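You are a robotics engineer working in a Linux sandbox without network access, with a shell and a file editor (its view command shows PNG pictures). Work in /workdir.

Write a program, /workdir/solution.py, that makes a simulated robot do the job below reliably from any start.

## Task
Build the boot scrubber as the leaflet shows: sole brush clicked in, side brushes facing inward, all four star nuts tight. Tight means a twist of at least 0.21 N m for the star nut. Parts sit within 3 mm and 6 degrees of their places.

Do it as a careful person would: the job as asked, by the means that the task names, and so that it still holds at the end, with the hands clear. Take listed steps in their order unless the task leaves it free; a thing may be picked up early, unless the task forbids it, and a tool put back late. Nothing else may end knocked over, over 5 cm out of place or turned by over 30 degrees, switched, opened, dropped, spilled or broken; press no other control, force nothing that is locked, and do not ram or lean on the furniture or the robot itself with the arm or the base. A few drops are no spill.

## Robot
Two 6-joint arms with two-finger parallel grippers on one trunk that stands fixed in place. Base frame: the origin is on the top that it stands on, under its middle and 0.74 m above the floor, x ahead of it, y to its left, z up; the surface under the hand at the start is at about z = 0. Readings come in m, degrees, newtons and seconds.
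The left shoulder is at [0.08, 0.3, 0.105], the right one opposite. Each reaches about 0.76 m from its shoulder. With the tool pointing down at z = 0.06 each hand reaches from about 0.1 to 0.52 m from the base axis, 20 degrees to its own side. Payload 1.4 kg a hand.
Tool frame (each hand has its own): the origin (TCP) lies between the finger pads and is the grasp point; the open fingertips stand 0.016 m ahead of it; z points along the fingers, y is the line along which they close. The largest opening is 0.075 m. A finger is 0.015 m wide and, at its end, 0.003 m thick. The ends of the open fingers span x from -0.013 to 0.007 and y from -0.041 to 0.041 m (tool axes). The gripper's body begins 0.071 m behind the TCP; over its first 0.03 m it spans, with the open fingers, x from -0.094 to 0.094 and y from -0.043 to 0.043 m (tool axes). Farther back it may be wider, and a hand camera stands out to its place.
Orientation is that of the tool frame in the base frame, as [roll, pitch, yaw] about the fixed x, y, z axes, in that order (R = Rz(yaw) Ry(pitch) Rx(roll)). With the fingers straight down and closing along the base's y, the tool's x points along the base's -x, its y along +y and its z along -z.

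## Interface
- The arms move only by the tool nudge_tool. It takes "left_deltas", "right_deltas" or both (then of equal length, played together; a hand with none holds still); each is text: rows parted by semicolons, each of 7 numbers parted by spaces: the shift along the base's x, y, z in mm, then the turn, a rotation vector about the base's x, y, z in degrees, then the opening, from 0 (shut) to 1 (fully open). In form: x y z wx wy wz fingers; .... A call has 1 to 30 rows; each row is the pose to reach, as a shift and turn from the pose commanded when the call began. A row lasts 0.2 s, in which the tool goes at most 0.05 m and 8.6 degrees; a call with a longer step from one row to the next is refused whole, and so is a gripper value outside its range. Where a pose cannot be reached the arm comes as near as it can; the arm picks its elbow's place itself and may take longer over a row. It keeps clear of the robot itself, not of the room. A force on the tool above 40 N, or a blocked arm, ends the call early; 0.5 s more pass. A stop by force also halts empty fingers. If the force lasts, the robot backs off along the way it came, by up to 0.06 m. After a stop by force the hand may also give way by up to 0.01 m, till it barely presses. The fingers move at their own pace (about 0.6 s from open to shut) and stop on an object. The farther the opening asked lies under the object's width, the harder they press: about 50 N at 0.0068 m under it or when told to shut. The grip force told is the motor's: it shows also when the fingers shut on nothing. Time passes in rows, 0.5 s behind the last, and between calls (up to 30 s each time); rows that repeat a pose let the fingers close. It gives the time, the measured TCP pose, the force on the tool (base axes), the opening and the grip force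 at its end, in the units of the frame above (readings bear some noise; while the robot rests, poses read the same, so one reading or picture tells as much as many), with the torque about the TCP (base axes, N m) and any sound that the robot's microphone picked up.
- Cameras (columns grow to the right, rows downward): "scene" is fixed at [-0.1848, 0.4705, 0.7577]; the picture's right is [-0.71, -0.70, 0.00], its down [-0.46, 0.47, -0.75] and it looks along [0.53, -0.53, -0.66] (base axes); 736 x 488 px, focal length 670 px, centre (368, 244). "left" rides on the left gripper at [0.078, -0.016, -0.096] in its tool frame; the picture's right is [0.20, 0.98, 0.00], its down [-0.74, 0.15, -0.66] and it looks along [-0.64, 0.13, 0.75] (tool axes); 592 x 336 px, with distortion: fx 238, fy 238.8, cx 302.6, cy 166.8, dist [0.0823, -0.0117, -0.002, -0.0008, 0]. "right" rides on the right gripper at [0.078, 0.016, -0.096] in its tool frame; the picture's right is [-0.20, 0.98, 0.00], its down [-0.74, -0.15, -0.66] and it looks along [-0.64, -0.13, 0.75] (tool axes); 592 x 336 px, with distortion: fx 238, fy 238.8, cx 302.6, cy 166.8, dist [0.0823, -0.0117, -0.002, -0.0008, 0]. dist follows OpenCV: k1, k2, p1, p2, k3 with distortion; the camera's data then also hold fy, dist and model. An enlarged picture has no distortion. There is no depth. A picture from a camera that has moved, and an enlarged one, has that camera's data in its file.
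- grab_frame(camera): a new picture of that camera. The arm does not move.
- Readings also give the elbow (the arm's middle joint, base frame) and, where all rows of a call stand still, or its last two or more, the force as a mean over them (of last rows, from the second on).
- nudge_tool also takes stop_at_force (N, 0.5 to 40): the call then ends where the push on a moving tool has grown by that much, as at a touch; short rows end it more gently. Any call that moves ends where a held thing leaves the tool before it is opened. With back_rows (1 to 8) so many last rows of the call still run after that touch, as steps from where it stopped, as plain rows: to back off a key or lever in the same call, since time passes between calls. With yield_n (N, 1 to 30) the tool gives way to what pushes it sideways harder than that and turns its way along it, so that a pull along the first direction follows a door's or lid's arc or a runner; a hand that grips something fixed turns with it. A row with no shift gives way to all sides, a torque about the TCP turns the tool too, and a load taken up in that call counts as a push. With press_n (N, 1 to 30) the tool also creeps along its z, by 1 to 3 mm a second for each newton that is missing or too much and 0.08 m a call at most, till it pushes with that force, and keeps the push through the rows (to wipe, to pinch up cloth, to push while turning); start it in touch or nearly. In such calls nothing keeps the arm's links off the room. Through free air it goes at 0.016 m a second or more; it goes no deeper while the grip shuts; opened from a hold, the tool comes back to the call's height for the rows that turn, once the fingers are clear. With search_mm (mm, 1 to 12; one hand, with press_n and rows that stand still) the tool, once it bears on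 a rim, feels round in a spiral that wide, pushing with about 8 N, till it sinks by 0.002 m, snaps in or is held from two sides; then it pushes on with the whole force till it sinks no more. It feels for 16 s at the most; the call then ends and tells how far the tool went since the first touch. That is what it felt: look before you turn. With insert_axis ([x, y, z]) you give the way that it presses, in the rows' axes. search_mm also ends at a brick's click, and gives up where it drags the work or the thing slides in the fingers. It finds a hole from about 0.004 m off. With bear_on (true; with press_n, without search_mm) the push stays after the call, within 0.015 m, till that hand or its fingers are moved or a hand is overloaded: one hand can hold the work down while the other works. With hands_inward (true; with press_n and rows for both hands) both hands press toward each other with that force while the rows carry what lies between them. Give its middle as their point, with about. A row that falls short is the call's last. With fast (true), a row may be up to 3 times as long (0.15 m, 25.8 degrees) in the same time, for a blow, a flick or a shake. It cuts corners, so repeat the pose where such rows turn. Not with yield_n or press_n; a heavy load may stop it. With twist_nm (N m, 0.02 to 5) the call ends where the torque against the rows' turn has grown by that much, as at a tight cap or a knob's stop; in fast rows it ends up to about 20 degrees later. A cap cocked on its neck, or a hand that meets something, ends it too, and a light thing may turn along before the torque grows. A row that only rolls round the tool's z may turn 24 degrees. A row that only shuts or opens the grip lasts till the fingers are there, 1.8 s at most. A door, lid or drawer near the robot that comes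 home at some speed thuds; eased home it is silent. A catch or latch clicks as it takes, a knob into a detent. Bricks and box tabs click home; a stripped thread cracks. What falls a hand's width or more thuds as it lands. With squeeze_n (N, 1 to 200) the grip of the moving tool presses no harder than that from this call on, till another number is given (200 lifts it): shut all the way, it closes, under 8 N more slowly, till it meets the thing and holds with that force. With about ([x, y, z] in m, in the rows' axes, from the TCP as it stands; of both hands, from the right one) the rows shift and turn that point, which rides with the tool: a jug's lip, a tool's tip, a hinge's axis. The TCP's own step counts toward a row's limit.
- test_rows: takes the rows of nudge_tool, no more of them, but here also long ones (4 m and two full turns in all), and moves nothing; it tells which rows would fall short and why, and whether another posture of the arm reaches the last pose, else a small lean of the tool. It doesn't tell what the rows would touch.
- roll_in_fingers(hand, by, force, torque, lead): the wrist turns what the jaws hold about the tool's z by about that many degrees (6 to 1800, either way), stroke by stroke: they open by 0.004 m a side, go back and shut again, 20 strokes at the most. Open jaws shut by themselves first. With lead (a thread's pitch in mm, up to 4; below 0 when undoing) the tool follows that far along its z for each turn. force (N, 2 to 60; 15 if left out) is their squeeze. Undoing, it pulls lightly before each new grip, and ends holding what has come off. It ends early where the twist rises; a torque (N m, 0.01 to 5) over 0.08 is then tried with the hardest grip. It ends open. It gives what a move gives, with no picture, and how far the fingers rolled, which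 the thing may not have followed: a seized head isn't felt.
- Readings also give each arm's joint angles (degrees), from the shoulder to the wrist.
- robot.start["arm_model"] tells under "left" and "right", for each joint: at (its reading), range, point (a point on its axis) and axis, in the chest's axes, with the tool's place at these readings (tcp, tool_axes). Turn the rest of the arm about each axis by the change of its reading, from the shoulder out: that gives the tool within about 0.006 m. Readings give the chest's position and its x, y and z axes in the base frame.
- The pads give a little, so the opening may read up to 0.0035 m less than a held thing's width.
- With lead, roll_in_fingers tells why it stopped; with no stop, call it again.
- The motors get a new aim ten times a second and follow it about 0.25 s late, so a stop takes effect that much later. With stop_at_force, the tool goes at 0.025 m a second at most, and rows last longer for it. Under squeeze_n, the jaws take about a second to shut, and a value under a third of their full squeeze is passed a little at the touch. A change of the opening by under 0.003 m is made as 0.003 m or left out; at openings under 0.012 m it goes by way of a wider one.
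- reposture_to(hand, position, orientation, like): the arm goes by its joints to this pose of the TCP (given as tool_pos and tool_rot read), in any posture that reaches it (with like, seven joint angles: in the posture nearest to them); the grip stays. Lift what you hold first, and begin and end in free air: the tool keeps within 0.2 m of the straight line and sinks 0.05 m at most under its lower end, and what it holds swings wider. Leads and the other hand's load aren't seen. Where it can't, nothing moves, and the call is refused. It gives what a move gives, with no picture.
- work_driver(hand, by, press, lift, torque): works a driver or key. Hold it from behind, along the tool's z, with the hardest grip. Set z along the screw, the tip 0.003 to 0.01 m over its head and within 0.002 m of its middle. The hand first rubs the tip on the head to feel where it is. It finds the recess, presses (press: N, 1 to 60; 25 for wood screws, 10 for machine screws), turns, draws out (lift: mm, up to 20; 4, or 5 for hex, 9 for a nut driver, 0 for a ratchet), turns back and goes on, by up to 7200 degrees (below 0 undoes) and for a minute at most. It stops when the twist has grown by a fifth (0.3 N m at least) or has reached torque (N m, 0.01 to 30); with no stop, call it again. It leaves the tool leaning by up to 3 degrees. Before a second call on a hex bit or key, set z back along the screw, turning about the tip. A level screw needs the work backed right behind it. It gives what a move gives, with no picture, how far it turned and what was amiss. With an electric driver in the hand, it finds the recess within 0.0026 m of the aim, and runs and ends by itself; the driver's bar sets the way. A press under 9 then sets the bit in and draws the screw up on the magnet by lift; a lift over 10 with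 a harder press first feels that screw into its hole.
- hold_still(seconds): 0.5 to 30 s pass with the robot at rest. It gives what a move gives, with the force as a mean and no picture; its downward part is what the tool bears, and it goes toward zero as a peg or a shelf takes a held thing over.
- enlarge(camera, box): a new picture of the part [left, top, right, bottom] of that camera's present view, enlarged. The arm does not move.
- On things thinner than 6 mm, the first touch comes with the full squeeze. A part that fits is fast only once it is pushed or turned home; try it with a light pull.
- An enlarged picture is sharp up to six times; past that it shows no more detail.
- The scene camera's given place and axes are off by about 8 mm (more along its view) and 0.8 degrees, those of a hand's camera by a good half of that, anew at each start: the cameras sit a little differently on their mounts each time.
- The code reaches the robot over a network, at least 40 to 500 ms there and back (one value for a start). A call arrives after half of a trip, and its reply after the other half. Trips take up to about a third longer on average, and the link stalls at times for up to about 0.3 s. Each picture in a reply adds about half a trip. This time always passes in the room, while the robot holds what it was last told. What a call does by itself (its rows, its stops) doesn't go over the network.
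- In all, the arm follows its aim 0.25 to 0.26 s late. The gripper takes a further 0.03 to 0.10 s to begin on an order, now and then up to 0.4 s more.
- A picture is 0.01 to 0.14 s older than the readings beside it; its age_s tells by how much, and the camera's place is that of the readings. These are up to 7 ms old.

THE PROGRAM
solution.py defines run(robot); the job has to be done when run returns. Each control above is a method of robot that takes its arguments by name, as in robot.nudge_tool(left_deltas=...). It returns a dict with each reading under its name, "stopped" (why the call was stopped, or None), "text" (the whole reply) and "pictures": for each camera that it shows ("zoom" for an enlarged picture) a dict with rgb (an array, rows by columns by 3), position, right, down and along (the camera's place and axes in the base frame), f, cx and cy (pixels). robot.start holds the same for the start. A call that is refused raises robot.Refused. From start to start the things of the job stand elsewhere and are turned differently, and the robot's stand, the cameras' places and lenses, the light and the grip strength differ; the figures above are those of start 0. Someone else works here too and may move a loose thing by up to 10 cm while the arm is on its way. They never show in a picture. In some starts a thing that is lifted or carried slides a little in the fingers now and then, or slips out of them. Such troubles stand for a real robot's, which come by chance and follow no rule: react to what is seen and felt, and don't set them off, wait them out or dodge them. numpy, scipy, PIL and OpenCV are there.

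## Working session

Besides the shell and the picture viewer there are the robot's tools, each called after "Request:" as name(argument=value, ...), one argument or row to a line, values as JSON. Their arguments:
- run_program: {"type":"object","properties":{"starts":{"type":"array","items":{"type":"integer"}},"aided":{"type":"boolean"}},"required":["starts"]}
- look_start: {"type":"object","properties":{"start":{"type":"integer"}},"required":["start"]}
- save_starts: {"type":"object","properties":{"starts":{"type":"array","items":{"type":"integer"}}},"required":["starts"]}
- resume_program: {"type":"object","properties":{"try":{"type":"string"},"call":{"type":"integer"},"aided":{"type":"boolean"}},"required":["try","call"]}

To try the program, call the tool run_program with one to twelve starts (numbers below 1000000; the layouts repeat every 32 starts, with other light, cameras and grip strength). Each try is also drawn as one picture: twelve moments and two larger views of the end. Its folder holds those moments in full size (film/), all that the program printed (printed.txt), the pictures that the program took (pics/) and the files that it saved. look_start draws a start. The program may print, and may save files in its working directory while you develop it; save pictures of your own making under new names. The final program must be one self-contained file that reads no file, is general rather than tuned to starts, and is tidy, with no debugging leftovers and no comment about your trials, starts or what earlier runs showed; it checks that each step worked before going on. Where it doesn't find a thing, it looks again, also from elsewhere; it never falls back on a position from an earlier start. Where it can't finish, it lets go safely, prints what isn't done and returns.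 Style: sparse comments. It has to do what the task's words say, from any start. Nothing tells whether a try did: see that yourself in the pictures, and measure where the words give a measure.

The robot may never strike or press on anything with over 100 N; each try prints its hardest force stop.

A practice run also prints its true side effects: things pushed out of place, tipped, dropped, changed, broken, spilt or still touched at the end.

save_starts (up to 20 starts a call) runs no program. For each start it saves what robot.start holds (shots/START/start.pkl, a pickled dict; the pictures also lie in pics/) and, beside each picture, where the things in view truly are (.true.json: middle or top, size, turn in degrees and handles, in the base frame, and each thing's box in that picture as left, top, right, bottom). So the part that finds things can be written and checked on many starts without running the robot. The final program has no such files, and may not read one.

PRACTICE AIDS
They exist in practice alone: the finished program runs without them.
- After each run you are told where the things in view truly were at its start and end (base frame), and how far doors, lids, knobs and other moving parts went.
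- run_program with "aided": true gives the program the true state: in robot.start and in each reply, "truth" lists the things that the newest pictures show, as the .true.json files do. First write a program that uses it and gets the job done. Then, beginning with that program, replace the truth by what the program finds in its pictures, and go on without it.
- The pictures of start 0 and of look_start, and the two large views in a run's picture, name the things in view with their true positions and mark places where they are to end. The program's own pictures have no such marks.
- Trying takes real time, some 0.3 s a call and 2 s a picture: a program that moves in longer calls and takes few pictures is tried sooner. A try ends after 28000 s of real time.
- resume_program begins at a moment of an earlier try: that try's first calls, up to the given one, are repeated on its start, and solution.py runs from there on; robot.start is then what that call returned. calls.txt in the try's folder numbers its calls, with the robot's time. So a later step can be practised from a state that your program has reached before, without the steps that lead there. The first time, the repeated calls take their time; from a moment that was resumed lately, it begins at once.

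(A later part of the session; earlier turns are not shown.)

```bash
cd /workdir && cat src/g_survey.py src/h_job.py
```

```text
# ---------------------------------------------------------------- finding things

CELL = 0.003
GRID = np.stack(np.meshgrid(np.arange(300) * CELL, np.arange(-260, 260) * CELL, indexing="ij"), -1)


def level(z, every=1):
    xy = GRID[every // 2::every, every // 2::every]
    return np.dstack([xy, np.full(xy.shape[:2], z)])


def sightliness(view, points, hides=(), backdrops=(), enough=700):
    """How well a view shows these points, from 0 to 1; before the backdrops they count as unseen."""
    P = points.reshape(-1, 3)
    Pc = apply(inv(view.T), P)
    ok = (Pc[:, 2] > 0.03) & view.inside(view.pixels(Pc))
    ok[ok] = ~hidden(view, P[ok], [*view.hides, *hides])
    eye = view.T[:3, 3]
    ok[ok] = ~hidden(view, eye + (P[ok] - eye) * (eye[2] / (eye[2] - P[ok, 2:])), backdrops, 0.008)
    far = np.linalg.norm(Pc, axis=1)
    worth = np.minimum(view.f[0] / far / enough, 1) ** 2 * ramp((eye[2] - P[:, 2]) / far, 0.2, 0.6)
    return (ok * worth).reshape(points.shape[:-1])


def plan_view(views, z, feature, *covers):
    """The mean of a picture feature over the plane at height z, and how well each place is seen."""
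    total, weight = np.zeros((2, *GRID.shape[:2]), np.float32)
    for view in views:
        w = cv2.resize(sightliness(view, level(z, 4), *covers), GRID.shape[1::-1])
        total += w * feature(view, view.project(level(z)))
        weight += w
    return total / (weight + 1e-6), weight


def greenness(view, uv):
    return sample(view.maps()[1][..., GREEN], uv)


def darkness(view, uv):
    return cv2.blur(sample(view.maps()[1][..., DARK], uv), (3, 3))


def woodiness(view, uv):
    return sample(view.maps()[1][..., WOOD] + view.maps()[1][..., DARK], uv)


def oddness(view, uv):
    """How much each place differs from its surroundings."""
    flat = np.clip(sample(view.maps()[0], uv), 0, 255).astype(np.uint8)
    usual = cv2.medianBlur(flat, 17).astype(np.float32)
    change = np.abs(flat - usual).sum(2) / (usual.sum(2) + 60)
    return cv2.GaussianBlur(ramp(change, 0.02, 0.2), (0, 0), 1.5)


def boredness(view, uv):
    """How much each place looks like a dark hole in a bright ring."""
    light = sample(view.maps()[0], uv).sum(2)
    rim = cv2.erode(light, np.uint8([[0, 1, 1, 1, 0], [1, 0, 0, 0, 1], [1, 0, 0, 0, 1], [1, 0, 0, 0, 1], [0, 1, 1, 1, 0]]))
    return cv2.GaussianBlur(cv2.dilate(ramp((rim - light) / (rim + 60), 0.04, 0.3), np.ones((5, 5))), (0, 0), 1)


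def peaks(score, count, spacing, floor):
    score = score.copy()
    for _ in range(count):
        i, j = np.unravel_index(score.argmax(), score.shape)
        if score[i, j] < floor:
            return
        cv2.circle(score, (int(j), int(i)), int(spacing / CELL), -1, -1)
        yield i, j


def rectangles(plan, half, count, floor=0.1):
    """The poses at which a rectangle covers most of a plan view and leaves its rim bare."""
    n = int(np.hypot(*half) / CELL) + 6
    xy = np.stack(np.meshgrid(*[np.arange(-n, n + 1) * CELL] * 2, indexing="ij"), -1)
    yaws, scores = np.arange(0, np.pi, np.pi / 60), []
    for yaw in yaws:
        out = (np.abs(xy @ rz(yaw)[:2, :2]) - half).max(2)
        inner, rim = out < 0, (out > 0.003) & (out < 0.015)
        scores.append(cv2.filter2D(plan.astype(np.float32), -1, inner / inner.sum() - rim / rim.sum()))
    best = np.argmax(scores, 0)
    return [pose(rz(yaws[best[at]]), [*GRID[at], 0]) for at in peaks(np.max(scores, 0), count, 0.5 * max(half), floor)]


def around(point, size):
    return point + np.vstack([np.eye(3), -np.eye(3)]) * size


def resting(kind, R, at):
    """A part's pose with this rotation, its middle over a point and its lowest corner at that point's height."""
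    shape = SHAPES[kind]
    return pose(R, [*(at[:2] - (R @ shape.middle)[:2]), at[2] - (shape.corners @ R[2]).min()])


def rests(kind, at, tilt):
    """The poses in which a small part can lie at a point with this tilt."""
    if tilt % 180:
        yaws = np.arange(0, 360 if kind == "nut" else 180, 30)
    else:
        yaws = (0, 17, 34) if kind == "nut" else (0,)
    return [resting(kind, rz(yaw * DEG) @ ry(-tilt * DEG), at) for yaw in yaws]


def spread_about(T, middle, sizes):
    """A spread, given in the room's axes about a thing's middle, in the thing's own frame."""
    A = adjoint(inv(T) @ pose(None, apply(T, middle)))
    return A @ np.diag(np.square(sizes)) @ A.T


def footprint(thing, P, grow=0.0):
    """Which points lie in a thing's box, as seen from above."""
    turn = rz(np.arctan2(*thing.T[1::-1, np.abs(thing.T[2, :2]).argmin()]))
    corners, Q = (apply(thing.T, thing.shape.corners) @ turn)[:, :2], (P @ turn)[..., :2]
    return ((Q > corners.min(0) - grow) & (Q < corners.max(0) + grow)).all(-1)


LARGE = {
    "board": (woodiness, 0.008, (0.21, 0.0275), 0.45),
    "side brush": (woodiness, 0.025, (0.026, 0.088), 0.62),
    "sole brush": (darkness, 0.032, (0.023, 0.06), 0.45),
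    "stand": (woodiness, 0.008, (0.065, 0.03), 0.35),
}
TILTS = {"sleeve": (0, 90), "nut": (0, 44, 90, 180)}
COUNT = {"board": 1, "stand": 1, "sole brush": 1, "scraper bar": 1, "side brush": 2, "nut": 4, "sleeve": 4}


class Survey(Cell):
    def best_views(self, point, count, views=None, skip=()):
        views, solids = views or self.views, self.solids(skip)
        worth = [sightliness(view, around(point, 0.012), solids, enough=1500).mean() for view in views]
        views = [views[k] for k in np.argsort(worth)[::-1] if worth[k] > 0.01]
        scene = [view for view in views if view.name == "scene"]
        return [view for view in views if view not in scene[1:]][:count]

    def judge(self, kind, poses, views, sizes, reaches, skip=()):
        """The pose that the views bear out best, after fitting, as (support, pose)."""
        shape, hides, best = SHAPES[kind], self.solids(skip), (0.0, poses[0])
        for T in poses:
            fits = []
            for view in views:
                fits.append(Fit([view], shape, T, spread_about(T, shape.middle, sizes), reaches, hides))
                if len(fits) == 2 and np.mean([fit.support for fit in fits]) < best[0] - 0.15:
                    break
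            support = np.array([fit.support for fit in fits])
            if fits and np.sort(support)[len(fits) // 4:].mean() > best[0]:
                weights = [fit.support ** 4 * np.linalg.inv(fit.cov + np.eye(6) * 0.001 ** 2) for fit in fits]
                x = np.linalg.solve(sum(weights), sum(W @ fit.x for W, fit in zip(weights, fits)))
                best = np.sort(support)[len(fits) // 4:].mean(), T @ twist(x)
        return best

    def missing(self, kind):
        return COUNT[kind] - sum(t.kind == kind for t in self.things)

    def ground(self, xy):
        """The point under xy on which a small part would lie."""
        under = [t for t in self.standing() if t.kind in ("board", "frame") and footprint(t, np.r_[xy, 0], -0.002)]
        return np.r_[xy, {"board": 0.0085, "frame": PLATE / 1000}[under[0].kind] if under else 0]

    def vacant(self, grow):
        """Where on the grid something not yet known can be."""
        P = level(0)
        free = ramp(self.in_reach(P), 0, 0.1)
        for t in self.standing():
            free *= ~footprint(t, P, grow) | (t.kind in ("board", "frame") and grow > 0)
        mounts = (np.abs(np.abs(GRID) - [0.06, 0.3]) < [0.048, 0.11]).all(2)
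        return free * ~mounts * (np.linalg.norm(GRID, axis=2) > 0.055 + grow)

    def find_large(self, kind):
        feature, z, half, need = LARGE[kind]
        plan, weight = plan_view(self.views, z, feature, self.solids())
        found, model = [], "stand and bar" if kind == "stand" else kind
        for T in rectangles(plan ** 3 * ramp(weight, 0, 0.2) * self.vacant(0), half, 8, 0.12):
            poses = [T @ S for S in turns(2 if kind == "side brush" else 1)]
            views = self.best_views(T[:3, 3] + UP * z, 5)
            found.append((*self.judge(model, poses, views, [0.012, 0.012, 0.002, 0.01, 0.01, 0.06], [0.015, 0.01, 0.006, 0.003, 0.002, 0.001]), kind))
        self.adopt(found, need)

    def adopt(self, found, need):
        for support, T, kind in sorted(found, key=lambda f: -f[0]):
            new = Thing(kind, T)
            clash = any(t.shape.gap(apply(inv(t.T), new.middle()[None]), np.zeros(1)) < 0.005 for t in self.standing() if t.kind != "board")
            if support > need and self.missing(kind) and not clash:
                new.support = support
                self.things.append(new)

    def tie_views(self):
        """Refines the calibration all over the table, with the large things as landmarks."""
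        marks = {t: self.cal.new_landmark(t.T) for t in self.things if t.kind in LARGE}
        shown = [(sightliness(view, apply(t.T, t.shape.corners[::2]) + UP * 0.002, self.solids([t])).mean(), view, t)
                 for view in self.views for t in marks]
        for worth, view, thing in sorted(shown, key=lambda s: -s[0]):
            if worth > 0.15:
                self.place_view(view)
                self.sight_landmark(view, thing, marks[thing], 0.55)
        for thing, mark in [(self.frame, 0), *marks.items()]:
            thing.T = self.cal.place(mark)
        for view in self.views:
            self.place_view(view)
        self.cal.settle()

    def find_leaflet(self):
        """The leaflet stands behind the board, before the wall."""
        board = next(t.T for t in self.things if t.kind == "board")
        board = board @ pose(rz(np.pi * (board[:3, 1] @ board[:3, 3] < 0)))
        poses = [board @ mm(-x, 95, 0) for x in range(-20, 300, 35)]
        views = self.best_views(apply(board, [-0.14, 0.095, 0.02]), 6)
        return self.judge("leaflet", poses, views, [0.02, 0.02, 0.002, 0.01, 0.01, 0.03], [0.03, 0.02, 0.012, 0.008, 0.004, 0.003])

    def spots(self, z, feature, count, backdrops=()):
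        """Where a small part may be, by a picture feature."""
        plan, weight = plan_view(self.views, z, feature, self.solids(), backdrops)
        plan *= weight / (weight + 0.3) * self.vacant(0.009)
        plan = cv2.GaussianBlur(plan, (0, 0), 2) - cv2.GaussianBlur(plan, (0, 0), 9)
        return [self.ground(GRID[at]) for at in peaks(plan, count, 0.02, 0.07)]

    def judge_small(self, kind, at, tilts, views=None):
        poses = [T for tilt in tilts for T in rests(kind, at, tilt)]
        views = self.best_views(at + UP * 0.015, 4, views)
        return self.judge(kind, poses, views, [0.007, 0.007, 0.002, 0.04, 0.04, 0.25], [0.009, 0.006, 0.003, 0.002, 0.001])

    def find_small(self, kind):
        """Takes what plainly stands upright; gives the other likely (support, pose), best first."""
        spots = self.spots(0.012, darkness, 9) if kind == "nut" else self.spots(0.04, boredness, 9)
        found = [(*self.judge_small(kind, at, [0]), kind) for at in spots]
        self.adopt(found, 0.62)
        if not self.missing(kind):
            return []
        spots = [at for at, f in zip(spots, found) if 0.3 < f[0] <= 0.62]
        spots += self.spots(0.009, oddness, 5, self.solids()) if kind == "sleeve" else []
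        found = [self.judge_small(kind, at, TILTS[kind]) for at in spots]
        return sorted((f for f in found if f[0] > 0.4), key=lambda f: -f[0])

    def find_frame(self, view):
        plan, weight = plan_view([view], PLATE / 1000, greenness)
        places = rectangles(np.where(weight > 0.01, plan, 0.3), (0.122, 0.114), 1, 0.3)
        if not places:
            return False
        if view.name == "scene":
            view = self.look("scene", around(places[0][:3, 3], 0.17))
        spread = [0.02, 0.02, 0.012, 0.02, 0.02, 0.1] if view.name == "scene" else [0.03, 0.03, 0.03, 0.06, 0.06, 0.15]
        fits = [Fit([view], self.frame.shape, places[0] @ S, spread, [0.02, 0.012, 0.008, 0.005, 0.003, 0.002, 0.001, 0.001]) for S in turns(4)]
        second, best = sorted(fits, key=lambda fit: fit.support)[-2:]
        if best.support < max(0.4, second.support + 0.08):
            return False
        self.cal.loosen(0.05, best.T)
        self.cal.add(view.name, view.q, inv(view.T) @ best.T, best.info)
        self.frame.T = self.cal.place()
        return True

    def locate_frame(self):
        if self.find_frame(self.look("scene")):
            return
        for heading in (0.8, 0.3, 1.1, -0.1):
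            for arm in self.arms.values():
                self.park(self.other(arm))
                if self.visit(arm, self.hub(arm, -arm.side * heading, 0, 0.24, 0.2)):
                    if self.find_frame(self.views[-1]) or self.find_frame(self.look("scene")):
                        return
        raise Failed("the frame isn't to be seen")

    def overview(self):
        """Keeps enlarged pictures of the scene camera's whole view."""
        for row in range(3):
            for column in range(3):
                box = (np.array([column, row, column, row]) * 0.3 + [0, 0, 0.4, 0.4]) * np.tile(self.lens["scene"].size, 2)
                self.lens["scene"].T = self.cal.camera("scene")[0]
                uv = self.lens["scene"].project(level(0, 10)[self.in_reach(level(0, 10)) > 0.2])
                if ((uv > box[:2]) & (uv < box[2:])).all(1).sum() > 25:
                    self.views.append(self.look("scene", box=box))

    def in_reach(self, P):
        """How likely it is that a part lies at these points."""
        r = np.min([np.linalg.norm(P[..., :2] - BASE[h][:2], axis=-1) for h in HANDS], 0)
        return ramp(r, 0.82, 0.55) * ramp(r, 0.08, 0.12) * ramp(np.abs(P[..., 1]), 0.78, 0.55) * ramp(P[..., 0], 0, 0.12)

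    def cover(self, arm, count):
        """Looks where the pictures so far show the least."""
        P, lens, solids = level(0.015, 8).reshape(-1, 3), self.lens[arm.hand], self.solids()
        wanted = self.in_reach(P)
        for t in self.standing():
            Q = apply(inv(t.T), P)
            wanted *= (np.maximum(t.shape.low - Q, Q - t.shape.high)[:, :2].max(1) > 0) | (t.kind == "board")
        wanted *= np.exp(-sum(sightliness(view, P, solids) for view in self.views))
        options = []
        for q, lens.T in self.viewpoints(arm, 80, sorted(np.array([-1.4, 1.2]) * arm.side)):
            lens.hides = arm.shapes(q, arm.width)[:3]
            options.append((q, sightliness(lens, P)))
        for _ in range(min(count, len(options))):
            q, seen = options.pop(int(np.argmax([seen @ wanted / (3 + np.abs(q - arm.aim).max()) for q, seen in options])))
            if self.visit(arm, q):
                wanted *= np.exp(-(seen + sightliness(self.views[-1], P, solids)) / 2)


# ---------------------------------------------------------------- picking and fitting

HOVER = 0.06
ABOVE = 0.012
SMALL = ("sleeve", "nut")


class Job(Survey):
    def openings(self, kind):
        return [min(WIDTH[kind] + extra, OPEN) for extra in (0.024, 0.016, 0.01)]

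    def hover(self, kind, G):
        return G @ pose(None, [0 if kind in SMALL else 0.025, 0, -HOVER])

    def rate(self, arm, poses, kind, opening, skip=(), more=()):
        """The cost of passing through these tool poses, by joint margins and clearance."""
        qs = [self.cal.joints(arm.hand, T) for T in poses]
        spare = min(map(margin, qs))
        if spare < 1.5:
            return np.inf
        room = min(self.clearance(arm, q, opening, False, skip, more, 0.012) for q in qs)
        return np.inf if room < 0.001 else 8 / spare + 0.004 / room

    def rate_pick(self, arm, kind, G, skip=(), more=()):
        """The cost of taking a part at tool pose G, and the opening for it."""
        if margin(self.cal.joints(arm.hand, shifted(G, UP * 0.03))) < 1:
            return np.inf, 0
        best = np.inf, 0
        for k, opening in enumerate(self.openings(kind)):
            cost = self.rate(arm, [G, backed(G, 0.02), backed(G, 0.045), self.hover(kind, G)], kind, opening, skip, more) + 0.7 * k
            best = min(best, (cost, opening))
            if cost < 2:
                break
        return best

    def rate_seat(self, arm, kind, G, skip):
        poses = [shifted(G, UP * (ENTRY[kind] + ABOVE)), shifted(G, UP * ENTRY[kind] / 2), G, backed(G, 0.03)]
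        return self.rate(arm, poses, kind, WIDTH[kind] + 0.01, skip)

    def free_seats(self, kind):
        taken = [t.seat for t in self.things if t.kind == kind]
        return [k for k in range(len(SEATS[kind])) if k not in taken]

    def best_seat(self, arm, thing, grip):
        """The cheapest (cost, seat, the part's pose on the frame) for a part held this way."""
        return min(((self.rate_seat(arm, thing.kind, self.frame.T @ SEATS[thing.kind][k] @ S @ grip, [thing]), k, SEATS[thing.kind][k] @ S)
                    for k in self.free_seats(thing.kind) for S in ALIKE[thing.kind]), key=lambda o: o[0])

    def ways_to_pick(self, thing):
        """(cost, arm, the turn of the part, grip, opening), cheapest first."""
        ways = []
        for arm in self.arms.values():
            for grip, cost in GRIPS[thing.kind]:
                rated = [(*self.rate_pick(arm, thing.kind, thing.T @ S @ grip), S) for S in ALIKE[thing.kind]]
                more, opening, S = min(rated, key=lambda o: o[0])
                if more < np.inf:
                    ways.append((cost + more, arm, S, grip, opening))
        return sorted(ways, key=lambda way: way[0])

    def plan(self, thing):
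        best = None
        for cost, arm, S, grip, opening in self.ways_to_pick(thing):
            if best is None or cost + 0.5 < best[0]:
                total = cost + self.best_seat(arm, thing, grip)[0]
                if total < (best[0] if best else np.inf):
                    best = total, arm, S, grip, opening
        return best

    def sight_thing(self, arm, thing, doubt=0.008):
        shape = thing.shape
        small = thing.kind in ("sleeve", "nut")
        around = thing.middle() + np.vstack([np.eye(3), -np.eye(3)]) * 0.04 if small else None
        view = self.look(arm.hand, around)
        spread = [doubt, doubt, 0.0015, 0.005, 0.005, 0.3 if thing.kind == "nut" else 0.05]
        hides = self.in_the_way(view, thing)
        starts = [np.r_[np.zeros(5), a] for a in ((0, 0.3, -0.3) if thing.kind == "nut" else (0,))]
        fit = max((Fit([view], shape, thing.T, spread, reaches, hides, x) for x in starts
                   for reaches in ([0.012, 0.008, 0.005, 0.003, 0.002, 0.001, 0.001], [0.005, 0.003, 0.002, 0.001, 0.001])),
                  key=lambda f: f.support)
        return fit

    def sight_held(self, arm, view):
        """Finds how the part sits in the fingers; it may have slid between the pads."""
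        A = adjoint(inv(arm.grasped))
        spread = A @ np.diag([0.005, 0.0004, 0.006, 0.005, 0.04, 0.005]) ** 2 @ A.T
        args = [view], arm.held.shape, view.tool @ arm.grasped, spread, [0.004, 0.003, 0.002, 0.001, 0.001]
        fit = Fit(*args, start=untwist(inv(arm.grasped) @ arm.in_hand))
        if fit.support < arm.sure - 0.06:
            slides = [A @ [x, 0, z, 0, turn, 0] for x in (-0.005, 0, 0.005) for z in (-0.005, 0, 0.005, 0.01, 0.015) for turn in (-0.08, 0, 0.08)]
            other = best_fit(slides, *args)
            fit = other if other.support > fit.support + 0.03 else fit
            arm.sure = fit.support
        arm.in_hand = inv(view.tool) @ fit.T
        return fit

    def pick(self, thing, arm, S, grip, opening):
        self.park(self.other(arm))
        thing.T = thing.T @ S
        self.travel(arm, self.hover(thing.kind, thing.T @ grip))
        arm.grip(opening)
        fit = self.sight_thing(arm, thing)
        if fit.support < 0.3:
            raise Failed("the %s isn't where it was" % thing.kind)
        thing.T = fit.T if thing.kind != "sleeve" else fit.T @ pose(rz(-fit.x[5]))
        G = thing.T @ grip
        arm.settle(backed(G, 0.045))
        arm.glide(G)
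        arm.grip(0)
        if abs(arm.width - WIDTH[thing.kind]) > 0.006:
            raise Failed("the %s isn't between the fingers" % thing.kind)
        arm.held, arm.in_hand = thing, inv(arm.tool()) @ thing.T
        arm.in_hand[1, 3] = inv(grip)[1, 3]
        arm.grasped, arm.sure = arm.in_hand.copy(), 1.0
        arm.glide(shifted(arm.aimed(), UP * 0.028))

    def line_up(self, arm, place):
        """Brings the held part to rest just above its way in; gives the frame as the hand sees it."""
        thing, F = arm.held, self.frame.T
        above = shifted(place, UP * (ENTRY[thing.kind] + ABOVE))
        self.travel(arm, F @ above @ inv(arm.in_hand))
        for _ in range(4):
            arm.settle(F @ above @ inv(arm.in_hand))
            view = self.look(arm.hand)
            seen = self.sight_frame(view, 0.3)
            F = F if seen is None else seen
            small = thing.kind in ("sleeve", "nut")
            if small:
                view = self.look(arm.hand, apply(view.tool @ arm.in_hand, thing.shape.middle) + np.vstack([np.eye(3), -np.eye(3)]) * 0.035)
            self.sight_held(arm, view)
            if small:
                arm.in_hand = arm.in_hand @ pose(rz(-yaw_of(inv(F @ above) @ view.tool @ arm.in_hand)))
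            d, a = apart(F @ above, view.tool @ arm.in_hand)
            if d < 0.0012 and a < 0.5 * DEG:
                break
        return F

    def let_go(self, arm, T):
        thing = arm.held
        arm.grip(WIDTH[thing.kind] + 0.012)
        thing.T, arm.held = T, None
        arm.glide(backed(arm.aimed(), 0.035), 0.008)
```

```bash
cd /workdir && cat dev/hooks.py dev/lib.py dev/y1.py dev/y3.py dev/y5.py dev/ext.py dev/reg.py dev/dl.py dev/ds.py dev/state.sh dev/offline.py
```

```text
# ======== dev only
import pickle, time, os, builtins
np.set_printoptions(precision=2,suppress=True,linewidth=200)
_out=open('out.txt','w');_t=[0];_c=[0];_k=[0];os.makedirs('o',exist_ok=True)
def print(*a,**k): builtins.print('%d|%d'%(_c[0],_t[0]),*a,file=_out,flush=True)
class Logged:
    def __init__(s,r): s.r=r;s.start=r.start;s.Refused=r.Refused;s.truth=r.start.get('truth');s.last=r.start
    def __getattr__(s,name):
        def f(**k):
            r=getattr(s.r,name)(**k);_c[0]+=1;_t[0]=r.get('time_s',_t[0]);s.last=r
            if 'truth' in r: s.truth=r['truth']
            for a in r:
                if 'reach' in a or 'sound' in a or 'hear' in a: print('   !',a,r[a])
            if r.get('stopped'): print('   ! stopped',r['stopped'])
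            return r
        return f
def v6(T): x=untwist(T);return np.r_[x[:3]*1000,x[3:]/DEG]
def overlay(view,items,tag):
    sc=1.5;im=cv2.resize(view.rgb[:,:,::-1],None,fx=sc,fy=sc,interpolation=cv2.INTER_CUBIC)
    for shape,T,hides in items:
        e=edge_profiles(view,shape,T,3,hides)
        for u in ([] if e is None else e['uv']):
            u=np.round((u+.5)*sc-.5).astype(int);im[u[1],u[0]]=(0,0,255);im[u[1],u[0]+1]=(0,255,255)
    _k[0]+=1;name='o/%03d_%s.jpg'%(_c[0],tag.replace(' ',''));cv2.imwrite(name,im,[1,88])
def wrapm(cls,name,after):
    f=getattr(cls,name)
    def g(s,*a,**k):
        t=time.process_time();r=f(s,*a,**k);after(s,r,time.process_time()-t,*a,**k);return r
    setattr(cls,name,g)
_fits=[]
wrapm(Fit,'__init__',lambda s,r,dt,*a,**k:_fits.append(s) or (len(_fits)>50 and _fits.pop(0)))
def _sf(s,r,dt,view,*a,**k):
    f=_fits[-1];print(' frame',view.name,'sup %.2f'%f.support,f.count,'x',np.r_[f.x[:3]*1000,f.x[3:]/DEG],'sd',np.sqrt(np.diag(f.cov))[:3]*1000,'' if r is not None else 'REJECTED')
    overlay(view,[(s.frame.shape,r if r is not None else f.T,s.in_the_way(view,s.frame))],'frame')
wrapm(Cell,'sight_frame',_sf)
_views=[]
wrapm(Cell,'look',lambda s,r,dt,*a,**k:setattr(r,'call',_c[0]) or _views.append(r) or (len(_views)>5 and _views.pop(0)))
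def _st(s,f,dt,arm,thing,*a,**k):
    print(' thing',thing.kind,'sup %.2f'%f.support,f.count,'x',np.r_[f.x[:3]*1000,f.x[3:]/DEG],'sd',np.sqrt(np.diag(f.cov))[:3]*1000);overlay(_views[-1],[(thing.shape,f.T,s.in_the_way(_views[-1],thing))],thing.kind)
wrapm(Job,'sight_thing',_st)
def _sh(s,f,dt,arm,view,*a,**k):
    print(' held sup %.2f'%f.support,f.count,'x',np.r_[f.x[:3]*1000,f.x[3:]/DEG],'sd',np.sqrt(np.diag(f.cov))*np.r_[[1000]*3,[57]*3]);overlay(view,[(arm.held.shape,f.T,())],'held')
wrapm(Job,'sight_held',_sh)
def show(arm,tag=''):
    print(' ',tag,arm.hand,'at',arm.tool()[:3,3]*1000,'err',(arm.tool()[:3,3]-arm.aimed()[:3,3])*1000,'dq',(arm.q-arm.aim)/DEG,'F',arm.force,'M',arm.reply[arm.hand+'_ft_torque'],'w %.1f'%(arm.width*1000))
wrapm(Survey,'find_frame',lambda s,r,dt,v:print('find_frame',v.name,r,[round(f.support,2) for f in _fits[-4:]]))
wrapm(Survey,'cover',lambda s,r,dt,*a:print('cover cpu %.1f'%dt))
for _n in('settle','glide','grip'): wrapm(Arm,_n,lambda s,r,dt,*a,_n=_n,**k:show(s,_n))
wrapm(Job,'plan',lambda s,r,dt,t:print('plan',t.kind,t.middle()*1000,r and (round(r[0],1),r[1].hand,'lean %.0f'%(np.arcsin(-r[3][2,0])/DEG),r[4]),'cpu %.1f'%dt))
wrapm(Cell,'route',lambda s,r,dt,*a:(r is None or dt>1) and print('  route',r and len(r),'cpu %.1f'%dt))
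wrapm(Cell,'calibrate',lambda s,r,dt,arm,*a:print('cal',arm.hand,s.cal.errors(arm.hand)*np.r_[[57.3]*6,[1000]*6,[57.3]*5],'frame',s.cal.x[:3]*[1000,1000,57.3],'cpu %.1f'%dt))
NAMES={'scrubber frame':'frame','spacer sleeve':'sleeve','star nut':'nut','slotted stand':'stand','long peg board':'board'}
def from_truth(job):
    job.robot.grab_frame(camera='scene');job.things=[]
    for t in job.robot.truth:
        kind=NAMES.get(t['name'],t['name']);T=pose(rz(t['yaw']*DEG),[*t['centre'][:2],t['foot_top_z'][0]])
        if kind=='frame': job.frame.T=T;job.cal.loosen(0,T)
        elif kind=='leaflet': job.things+=[Thing(kind,T@mm(0,-96.5,0)),Thing('wall',T@mm(0,100,0))]
        elif kind in SHAPES: job.things.append(Thing(kind,T))
def tell(job,name):
    job.robot.grab_frame(camera='scene');tr=job.robot.truth
    f=[t for t in tr if t['name']=='scrubber frame'][0];F=pose(rz(job.cal.x[2]),[*f['centre'][:2],0])
    print('TRUTH frame',f['centre'],f['yaw'],[(apply(inv(F),t['centre'])*1000,t['yaw']-f['yaw'],t['tilt'],t['foot_top_z']) for t in tr if NAMES.get(t['name'],t['name'])==name and np.linalg.norm(apply(inv(F),t['centre'])[:2])<.16])
wrapm(Cell,'sight_fingers',lambda s,f,dt,arm:print('fingers',arm.hand,'sup %.2f'%f.support,v6(f.T)))
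ARMKEYS='aim sent opening in_hand grasped sure'.split()
def dump(job):
    d=dict(cal=job.cal.__dict__,frame=job.frame.T,things=[{k:v for k,v in t.__dict__.items() if k!='shape'} for t in job.things],gains=job.gains,views=[dict(call=v.call,name=v.name,q=v.q,arms=v.arms) for v in job.views],leash=job.leash,
      arms={h:dict({k:getattr(a,k,None) for k in ARMKEYS},held=a.held and job.things.index(a.held)) for h,a in job.arms.items()})
    pickle.dump(d,open('state_%d.pkl'%_c[0],'wb'))
def restore(robot,blob):
    import base64,zlib
    d=pickle.loads(zlib.decompress(base64.b64decode(blob)))
    start=dict(robot.hold_still(seconds=.5));start['pictures']={c:robot.grab_frame(camera=c)['pictures'][c] for c in('scene','left','right')}
    robot.start=start;job=Job(robot);job.cal.__dict__.update(d['cal']);job.frame.T=d['frame'];job.gains=d['gains'];job.leash=d.get('leash',9)
    for t in d['things']: job.things.append(Thing(t['kind'],t['T']));job.things[-1].__dict__.update(t)
    for h,a in job.arms.items(): a.__dict__.update(d['arms'][h]);a.held=None if a.held is None else job.things[a.held]
    return job
def run(robot):
    import traceback
    robot=Logged(robot)
    try:
        if 'BLOB' in globals(): resumed(restore(robot,BLOB))
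        else: work(Job(robot))
    except Exception: print(traceback.format_exc())
import json,glob,pickle,os,sys,time
for _f in sorted(glob.glob('/workdir/src/*.py')): exec(compile(open(_f).read(),_f,'exec'))
np.set_printoptions(precision=2,suppress=True,linewidth=200)
def v6(T): x=untwist(T);return np.r_[x[:3]*1000,x[3:]/DEG]
def loadpic(f):
    p=json.load(open(f[:-4]+'.json'));p['rgb']=cv2.imread(f)[:,:,::-1].copy();return p
def start_of(n): return pickle.load(open(f'/workdir/shots/{n}/start.pkl','rb'))
def truth_of(n): return json.load(open(f'/workdir/shots/{n%32}/pics/000_scene.true.json'))['things']
def draw(view,items,scale=1.5,im=None,colour=(0,0,255)):
    if im is None: im=cv2.resize(view.rgb[:,:,::-1],None,fx=scale,fy=scale,interpolation=cv2.INTER_CUBIC)
    for shape,T,*h in items:
        e=edge_profiles(view,shape,T,3,h[0] if h else ())
        for u in ([] if e is None else e['uv']):
            u=np.round((u+.5)*scale-.5).astype(int);im[u[1]:u[1]+2,u[0]:u[0]+2]=colour
    return im
def save(name,ims,cols):
    ims=list(ims);h=max(x.shape[0] for x in ims);w=max(x.shape[1] for x in ims)
    ims=[np.pad(x,((0,h-x.shape[0]),(0,w-x.shape[1]),(0,0))) for x in ims]
    while len(ims)%cols: ims.append(np.zeros_like(ims[0]))
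    cv2.imwrite(f'/workdir/dev/v/{name}.png',np.vstack([np.hstack(ims[i:i+cols]) for i in range(0,len(ims),cols)]))
def pics_by_call(run):
    calls=[l.split() for l in open(f'/workdir/runs/{run}/calls.txt')]
    calls=[int(c[0]) for c in calls if len(c)>3 and c[3] in('grab_frame','enlarge')]
    files=[f for f in sorted(glob.glob(f'/workdir/runs/{run}/pics/*.png'),key=lambda f:int(os.path.basename(f).split('_')[0])) if not os.path.basename(f).startswith('000')]
    assert len(calls)==len(files),(len(calls),len(files));return dict(zip(calls,files))
def gains_of(run): return {h:grey_balance(loadpic(f'/workdir/runs/{run}/pics/000_{h}.png')['rgb']) for h in('left','right','scene')}
def label(im,t): cv2.putText(im,t,(4,16),0,.55,(0,0,0),3);cv2.putText(im,t,(4,16),0,.55,(0,255,255),1);return im
NAMES={'scrubber frame':'frame','spacer sleeve':'sleeve','star nut':'nut','slotted stand':'stand','long peg board':'board'}
def load_job(run,which=-1):
    f=sorted(glob.glob(f'/workdir/runs/{run}/state_*.pkl'),key=lambda f:int(f.split('_')[-1][:-4]))[which] if which<1 else f'/workdir/runs/{run}/state_{which}.pkl'
    d=pickle.load(open(f,'rb'));n=int(run.split('start')[1])
    class R:
        start=start_of(n%32);Refused=KeyError
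    R.start['pictures']={h:loadpic(f'/workdir/runs/{run}/pics/000_{h}.png') for h in('left','right','scene')}
    job=Job(R);job.cal.__dict__.update(d['cal']);job.frame.T=d['frame'];job.n=n;job.leash=d['leash'];job.pics=pics_by_call(run)
    for t in d['things']: job.things.append(Thing(t['kind'],t['T']));job.things[-1].__dict__.update(t)
    for h,a in job.arms.items(): a.__dict__.update(d['arms'][h]);a.held=None if a.held is None else job.things[a.held];a.q=a.aim
    for v in d['views']:
        view=View(loadpic(job.pics[v['call']]),job.gains[v['name']]);view.__dict__.update(v);job.place_view(view);job.expose(view);job.views.append(view)
    return job
def true_things(job):
    tr=truth_of(job.n);f=[t for t in tr if t['name']=='scrubber frame'][0];d=job.frame.T[:2,3]-f['centre'][:2];out=[]
    for t in tr:
        k=NAMES.get(t['name'],t['name']);T=pose(rz(t['yaw']*DEG),[*(t['centre'][:2]+d),t['foot_top_z'][0]])
        out.append(Thing(k,T@mm(0,-96.5,0) if k=='leaflet' else T));out[-1].tilt=t['tilt'];out[-1].centre=np.r_[t['centre'][:2]+d,t['centre'][2]]
    return out
RUNS21=[os.path.basename(r) for r in sorted(glob.glob('/workdir/runs/021_*'))]
def recal(job,verbose=False):
    fresh=Calibration(job.robot.start);fresh.mount=job.cal.mount;fresh.x[:3]=job.cal.x[:3]
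    for k in(18,35): fresh.cov[k:k+6,k:k+6]=np.diag(np.r_[0.0002, 0.0002, 0.0006, [0.08 * DEG] * 3] ** 2)
    fresh.settle();job.cal.__dict__.update(fresh.__dict__);job.frame.T=job.cal.place();res=[]
    for v in sorted(job.views,key=lambda v:v.name!='scene'):
        job.place_view(v)
        if sightliness(v,apply(job.frame.T,[[x,y,.016] for x in(-.1,0,.1) for y in(-.1,0,.1)])).astype(bool).sum()>5: res.append(v.name[0]+'-+'[job.sight_frame(v) is not None])
    for v in job.views: job.place_view(v)
    if verbose: print(' '.join(res))
def cached(run):
    job=load_job(run);f=f'/tmp/cal_{run}.pkl'
    if not os.path.exists(f): recal(job,True);pickle.dump(job.cal.__dict__,open(f,'wb'))
    job.cal.__dict__.update(pickle.load(open(f,'rb')));job.frame.T=job.cal.place()
    for v in job.views: job.place_view(v)
    return job

def tied(run):
    job=cached(run);job.things=[Thing(*t) for t in pickle.load(open(f'/tmp/big_{run}.pkl','rb'))];f=f'/tmp/tie_{run}.pkl'
    if not os.path.exists(f):
        t=time.time();job.cal.sightings=[s if len(s)==5 else (s[0],s[1],0,*s[2:]) for s in job.cal.sightings];job.tie_views();print('tie %.1fs'%(time.time()-t));pickle.dump((job.cal.__dict__,[t.T for t in job.things]),open(f,'wb'))
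    d,Ts=pickle.load(open(f,'rb'));job.cal.__dict__.update(d);job.frame.T=job.cal.place()
    for t,T in zip(job.things,Ts): t.T=T
    for v in job.views: job.place_view(v)
    return job
def push(arm,T,force,rows=8):
    q=arm.joints(T)
    arm.play([q]*(rows+2),[arm.lean_into(q,-UP*(force-4*max(0,1-(k+1)/rows)*(force>0))) for k in range(rows+2)]);show(arm,'push %g'%force)
def wiggle(arm,T,r0,r1,n=18,turn=0):
    a=np.arange(n)*np.pi/3
    Ts=[shifted(T,r*np.array([np.cos(b),np.sin(b),0])) for b,r in zip(a,np.linspace(r0,r1,n))]+[T]
    arm.play([arm.joints(X) for X in Ts]);show(arm,'wiggle')
def work(job):
    from_truth(job)
    for arm in job.arms.values(): job.park(arm);job.sight_fingers(arm)
    from_truth(job)
    job.sight_frame(job.look('scene'));job.sight_frame(job.look('scene',apply(job.frame.T,job.frame.shape.corners)*1.0))
    for arm in job.arms.values(): job.calibrate(arm);job.park(arm)
    for kind in('sole brush','scraper bar','sleeve','side brush'):
      for thing in [t for t in job.things if t.kind==kind]:
        plan=job.plan(thing)
        if plan is None: continue
        _,arm,S,grip,opening=plan
        job.pick(thing,arm,S,grip,opening)
        _,k,place=job.best_seat(arm,thing,inv(arm.in_hand))
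        for attempt in range(4):
            F=job.line_up(arm,place);G=F@place@inv(arm.in_hand);e=ENTRY[kind]
            low=shifted(G,UP*(e-.010 if e>.01 else -.004))
            arm.glide(low,.002)
            job.look(arm.hand);depth=e-(arm.tool()[2,3]-G[2,3]);print('ENTER',kind,attempt,'depth %.1f'%(depth*1000))
            if kind=='sole brush': break
            for r in((.001,.004),(.004,.007)):
                if depth>.0055: break
                wiggle(arm,low,*r);depth=e-(arm.tool()[2,3]-G[2,3]);print('WIGGLE',kind,attempt,'depth %.1f'%(depth*1000))
            if depth>.0055: break
            arm.glide(shifted(G,UP*(e+ABOVE)))
        else: raise Failed('no entry')
        if e>.01:
            for u in (.5,0):
                arm.glide(shifted(G,UP*e*u))
        for f in((5,10,14,18,22,26) if kind=='sole brush' else (5,)):
            push(arm,G,f,3)
            if arm.heard: break
        arm.heard=[]
        push(arm,G,0,3)
        job.let_go(arm,job.frame.T@place);thing.seat=k
        job.look(arm.hand);tell(job,kind);job.cal.loosen(.0005);dump(job)
def turn_rows(arm,at,psis,z=0,force=0,**o):
    aims=np.array([arm.joints(shifted(at(p),UP*zz)) for p,zz in zip(psis,np.broadcast_to(z,len(psis)))])
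    v=np.diff(np.vstack([arm.aim,aims]),axis=0)
    extra=np.array([FRICTION*np.tanh(d/(.3*DEG))+arm.lean_into(q,-UP*force) for q,d in zip(aims,v)])
    arm.play(aims,extra,**o)
def span(job,arm,at,opening):
    ok=[]
    for k in range(36):
        T=at(k*10*DEG);q=job.cal.joints(arm.hand,shifted(T,UP*.02));q0=job.cal.joints(arm.hand,T)
        ok.append(min(margin(q),margin(q0))>3 and job.clearance(arm,q0,opening,False)>.002)
    best=(0,0)
    for k in range(36):
        n=0
        while n<36 and ok[(k+n)%36]: n+=1
        best=max(best,(n-1,k))
    return best[0]*10*DEG,best[1]*10*DEG
def nut_truth(job):
    job.robot.grab_frame(camera='right');print('TRUTH',[(t['centre'],t['yaw'],t['tilt'],t['foot_top_z'],[ (k,v) for k,v in t.items() if k not in('name','centre','yaw','tilt','foot_top_z','box','size')]) for t in job.robot.truth if t['name']=='star nut' and t['centre'][2]>.05])
def resumed(job):
    arm=job.arms['right'];thing=arm.held;F=job.frame.T
    k=int(np.argmin([(job.frame.T@S)[1,3] for S in SEATS['nut']]));seat=SEATS['nut'][k]
    H=inv(arm.in_hand);at=lambda p:F@seat@pose(rz(p))@H
    L,a=200*DEG,220*DEG;height=lambda:(arm.tool()[2,3]-at(0)[2,3])*1000;z=.0088;arm.held=None
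    for stroke in range(16):
        arm.grip(.044)
        turn_rows(arm,at,np.r_[np.linspace(a,a+L,27),a+L,a+L],z);arm.grip(0);nut_truth(job);dump(job)
        if z>.0025:
            turn_rows(arm,at,np.r_[np.linspace(a+L,a,27),a,a],z);show(arm,'turn');print('h %.1f'%height());z-=.0007
        else:
          for p in np.arange(a+L,a+5*DEG,-10*DEG):
            turn_rows(arm,at,p-np.r_[3,6,10,10]*DEG,z);lag=yaw_of(arm.tool()@inv(arm.aimed()))/DEG
            print('psi %.0f lag %.1f Mz %.2f h %.1f w %.1f'%(p/DEG-10,lag,arm.reply['right_ft_torque'][2],height(),arm.width*1000),arm.force)
          z=max(z-.0007,.001)
def work(job):
    for arm in job.arms.values():
        arm.sweep([job.hub(arm,arm.q[0],0,.24,.22)]);job.park(arm);job.sight_fingers(arm)
    job.locate_frame()
    for arm in job.arms.values():
        job.calibrate(arm,3);job.cover(arm,3);job.park(arm)
    job.sight_frame(job.look('scene',around(job.frame.T[:3,3],.17)))
    job.overview();dump(job)
    job.robot.grab_frame(camera='scene');ok=False
    for t in job.robot.truth:
        T=pose(rz(t['yaw']*DEG),[*t['centre'][:2],0])
        if t['name']=='leaflet': job.things+=[Thing('leaflet',T@mm(0,-96.5,0)),Thing('wall',T@mm(0,100,0))];ok=True
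    if ok: job.leash=9
    for arm in job.arms.values():
        job.calibrate(arm,4);job.cover(arm,4);job.park(arm)
    dump(job)
exec(open('/workdir/dev/lib.py').read())
from scipy.optimize import least_squares
f='/tmp/sights.pkl'
if not os.path.exists(f):
    D={}
    for run in RUNS21:
        job=cached(run);job.things=[Thing(*t) for t in pickle.load(open(f'/tmp/big_{run}.pkl','rb'))]
        job.cal.sightings=[s if len(s)==5 else (s[0],s[1],0,*s[2:]) for s in job.cal.sightings];job.cal.settle=lambda:None;job.tie_views();del job.cal.settle;D[run]=job.cal
    pickle.dump({k:c.__dict__ for k,c in D.items()},open(f,'wb'))
D=pickle.load(open(f,'rb'))
def feats(h,q):
    T,pts,ax=chain(h,q);com=apply(T,[-.04,0,-.11]);lev=(np.cross(com-pts,-UP)*ax).sum(1)
    tw=lambda p,a:np.r_[np.cross(p,a),a];J=np.array([tw(p,a) for p,a in zip(pts,ax)])
    F={'sag4':[J[3]*lev[3]/.15],'sag5':[J[4]*lev[4]/.1],'sag6':[J[5]*lev[5]/.04],'tilt':[tw(BASE[h],np.eye(3)[0]),tw(BASE[h],np.eye(3)[1])]}
    for k in range(6): F['scale%d'%(k+1)]=[J[k]*(q[k]-[0,0,1.5,1,0,0][k])]
    F['twist2']=[tw(pts[1],rz(q[0])[:,0])];F['twist4']=[tw(pts[3],unit(pts[3]-pts[2]))];F['yaw4']=[tw(pts[3],np.cross(unit(pts[3]-pts[2]),ax[3]))]
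    F['len2']=[np.r_[unit(pts[2]-pts[1])*.2,0,0,0]];F['len3']=[np.r_[unit(pts[3]-pts[2])*.2,0,0,0]];F['tool']=[np.r_[T[:3,k]*.2,0,0,0] for k in range(3)]
    return F
keys=list(feats('left',np.ones(6)))
def solve(d,use):
    cal=Calibration.__new__(Calibration);cal.__dict__.update(d);n=len(cal.x);rows=[]
    for name,q,mark,M,cov in cal.sightings:
        E,J,noise=cal.expected(name,q,mark);r=untwist(inv(M)@E);W=np.linalg.inv(cov+noise);A=adjoint(inv(cal.place(mark)))
        cols=[]
        for h in HANDS:
            F=feats(h,q if name==h else np.ones(6));cols+=[-A@c*(name==h) for k in use for c in F[k]]
        rows.append((r,np.c_[J,np.array(cols).reshape(-1,6).T],W))
    m=rows[0][1].shape[1]-n;P=block_diag(cal.prior,np.eye(m)/(.7*DEG)**2);x0=np.r_[cal.x-cal.mean,np.zeros(m)];dx=np.zeros(n+m)
    for _ in range(6):
        H=P.copy();g=P@(x0+dx);cost=(x0+dx)@P@(x0+dx)
        for r,J,W in rows:
            e=r+J@dx;c=e@W@e;w=1/(1+c/25);H+=w*J.T@W@J;g+=w*J.T@W@e;cost+=25*np.log(1+c/25)
        dx-=np.linalg.solve(H,g)
    return cost+np.linalg.slogdet(H)[1]-np.linalg.slogdet(P)[1],dx[n:]/DEG,len(rows)
use=[];base=[solve(d,use) for d in D.values()];print('base',sum(b[0] for b in base),sum(b[2] for b in base))
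for rnd in range(5):
    res={k:[solve(d,use+[k]) for d in D.values()] for k in keys if k not in use}
    order=sorted(res,key=lambda k:sum(b[0] for b in res[k]));print(' '.join('%s %.0f'%(k,sum(b[0] for b in res[k])) for k in order[:7]))
    k=order[0];use.append(k);X=np.array([b[1] for b in res[k]]).reshape(24,-1);print('  ',use,'mean',X.mean(0),'sd',X.std(0))
exec(open('/workdir/dev/lib.py').read())
for run in sys.argv[1:]:
    job=tied(run);tt=true_things(job)
    for h in HANDS: print(h,job.cal.errors(h)*np.r_[[57.3]*6,[1000]*6,[57.3]*5])
    for t in tt:
        if t.kind!='nut' or t.tilt>5: continue
        s=''
        for v in job.views:
            if sightliness(v,t.centre[None],job.solids())[0]<.25: continue
            f=best_fit([np.r_[x,0,0,0,0] for x in np.vstack([[0,0],ring(.012,6)])],[v],t.shape,t.T,[.02,.02,.0005,.005,.005,.3],[.008,.005,.003,.002,.001],job.solids())
            if f.support>.5: s+=' %s(%.0f,%.0f)'%(v.name[0],*((f.T-t.T)[:2,3]*1000))
        print(t.centre[:2],s)
exec(open('/workdir/dev/lib.py').read())
for run in RUNS21:
    job=cached(run);tt=true_things(job);job.things=[];t0=time.time()
    def tag(kind,T,sym=np.pi):
        c=[t for t in tt if t.kind==kind];t=min(c,key=lambda t:np.linalg.norm(t.T[:2,3]-T[:2,3]));d=np.linalg.norm(t.T[:2,3]-T[:2,3])*1000
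        a=wrap((yaw_of(T)-yaw_of(t.T))*(1 if kind=='side brush' else 2))/DEG/(1 if kind=='side brush' else 2)
        return '%.0fmm%+.0f'%(d,a) if d<15 and abs(a)<10 else 'X'
    s=[]
    old=job.adopt
    def adopt(found,need):
        for k in dict.fromkeys(f[2] for f in found):
            fs=sorted([f for f in found if f[2]==k],key=lambda f:-f[0]);good=[f for f in fs if tag(k,f[1])!='X'];bad=[f for f in fs if tag(k,f[1])=='X']
            s.append(k[:4]+' '+' '.join('%.2f(%s)'%(f[0],tag(k,f[1])) for f in good[:COUNT[k]])+(' X%.2f'%bad[0][0] if bad else ''))
        old(found,need)
    job.adopt=adopt
    job.find_large('board');sup,T=job.find_leaflet();s.append('leaf %.2f %s'%(sup,tag('leaflet',T)));job.things+=[Thing('leaflet',T),Thing('wall',T@mm(0,196,0))]
    [job.find_large(k) for k in list(LARGE)[1:]];print(run[9:],'%.0fs'%(time.time()-t0),' | '.join(s))
    pickle.dump([(t.kind,t.T) for t in job.things],open(f'/tmp/big_{run}.pkl','wb'))
exec(open('/workdir/dev/lib.py').read())
for run in RUNS21:
    job=cached(run);tt=true_things(job);job.things=[Thing(*t) for t in pickle.load(open(f'/tmp/big_{run}.pkl','rb'))];t0=time.time()
    sm=[t for t in tt if t.kind in SMALL]
    def tag(T,kind):
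        m=apply(T,SHAPES[kind].middle);d=[np.linalg.norm(t.centre[:2]-m[:2]) for t in sm];k=int(np.argmin(d))
        return ('%s%d/%d'%(sm[k].kind[0],sm[k].tilt,d[k]*1000) if d[k]<.016 else 'X')+'@%.0f'%(np.arccos(T[2,2].clip(-1,1))/DEG)
    s=''
    for kind in('nut','sleeve'):
        more=job.find_small(kind)
        s+=' | '+' '.join(tag(t.T,kind) for t in job.things if t.kind==kind)+''.join(' ?%s:%.0f'%(tag(T,kind),v*100) for v,T in more)
    print(run[9:],'%.0fs'%(time.time()-t0),s)
#!/bin/bash
# dev/state.sh run call -> dev/blob.py
python3 -c "import zlib,base64;print('BLOB=%r'%base64.b64encode(zlib.compress(open('/workdir/runs/$1/state_$2.pkl','rb').read())))" > /workdir/dev/blob.py
import pickle,sys,os
os.chdir('/tmp');exec(open('/workdir/solution.py').read())
def print(*a,**k): builtins.print(*a)
class Fake:
    Refused=KeyError
    def __init__(s,n):
        import json
        s.start=pickle.load(open(f'/workdir/shots/{n}/start.pkl','rb'));s.truth=json.load(open(f'/workdir/shots/{n}/pics/000_scene.true.json'))['things']
    def grab_frame(s,**k): pass
if __name__=='__main__':
  for n in map(int,sys.argv[1:]):
    job=Job(Fake(n));from_truth(job);print('=====',n)
    for arm in job.arms.values():
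        print('park',len(job.route(arm,job.rest(arm),.018) or []),job.rest(arm)/DEG);arm.aim=job.rest(arm)
    for arm in job.arms.values(): t=time.time();print(len(job.viewpoints(arm,60)),time.time()-t)
    for kind in GRIPS:
        for t in job.things:
            if t.kind==kind:
                p=job.plan(t)
                if p: _,t.seat,place=job.best_seat(p[1],t,p[3]);t.T=job.frame.T@place
```

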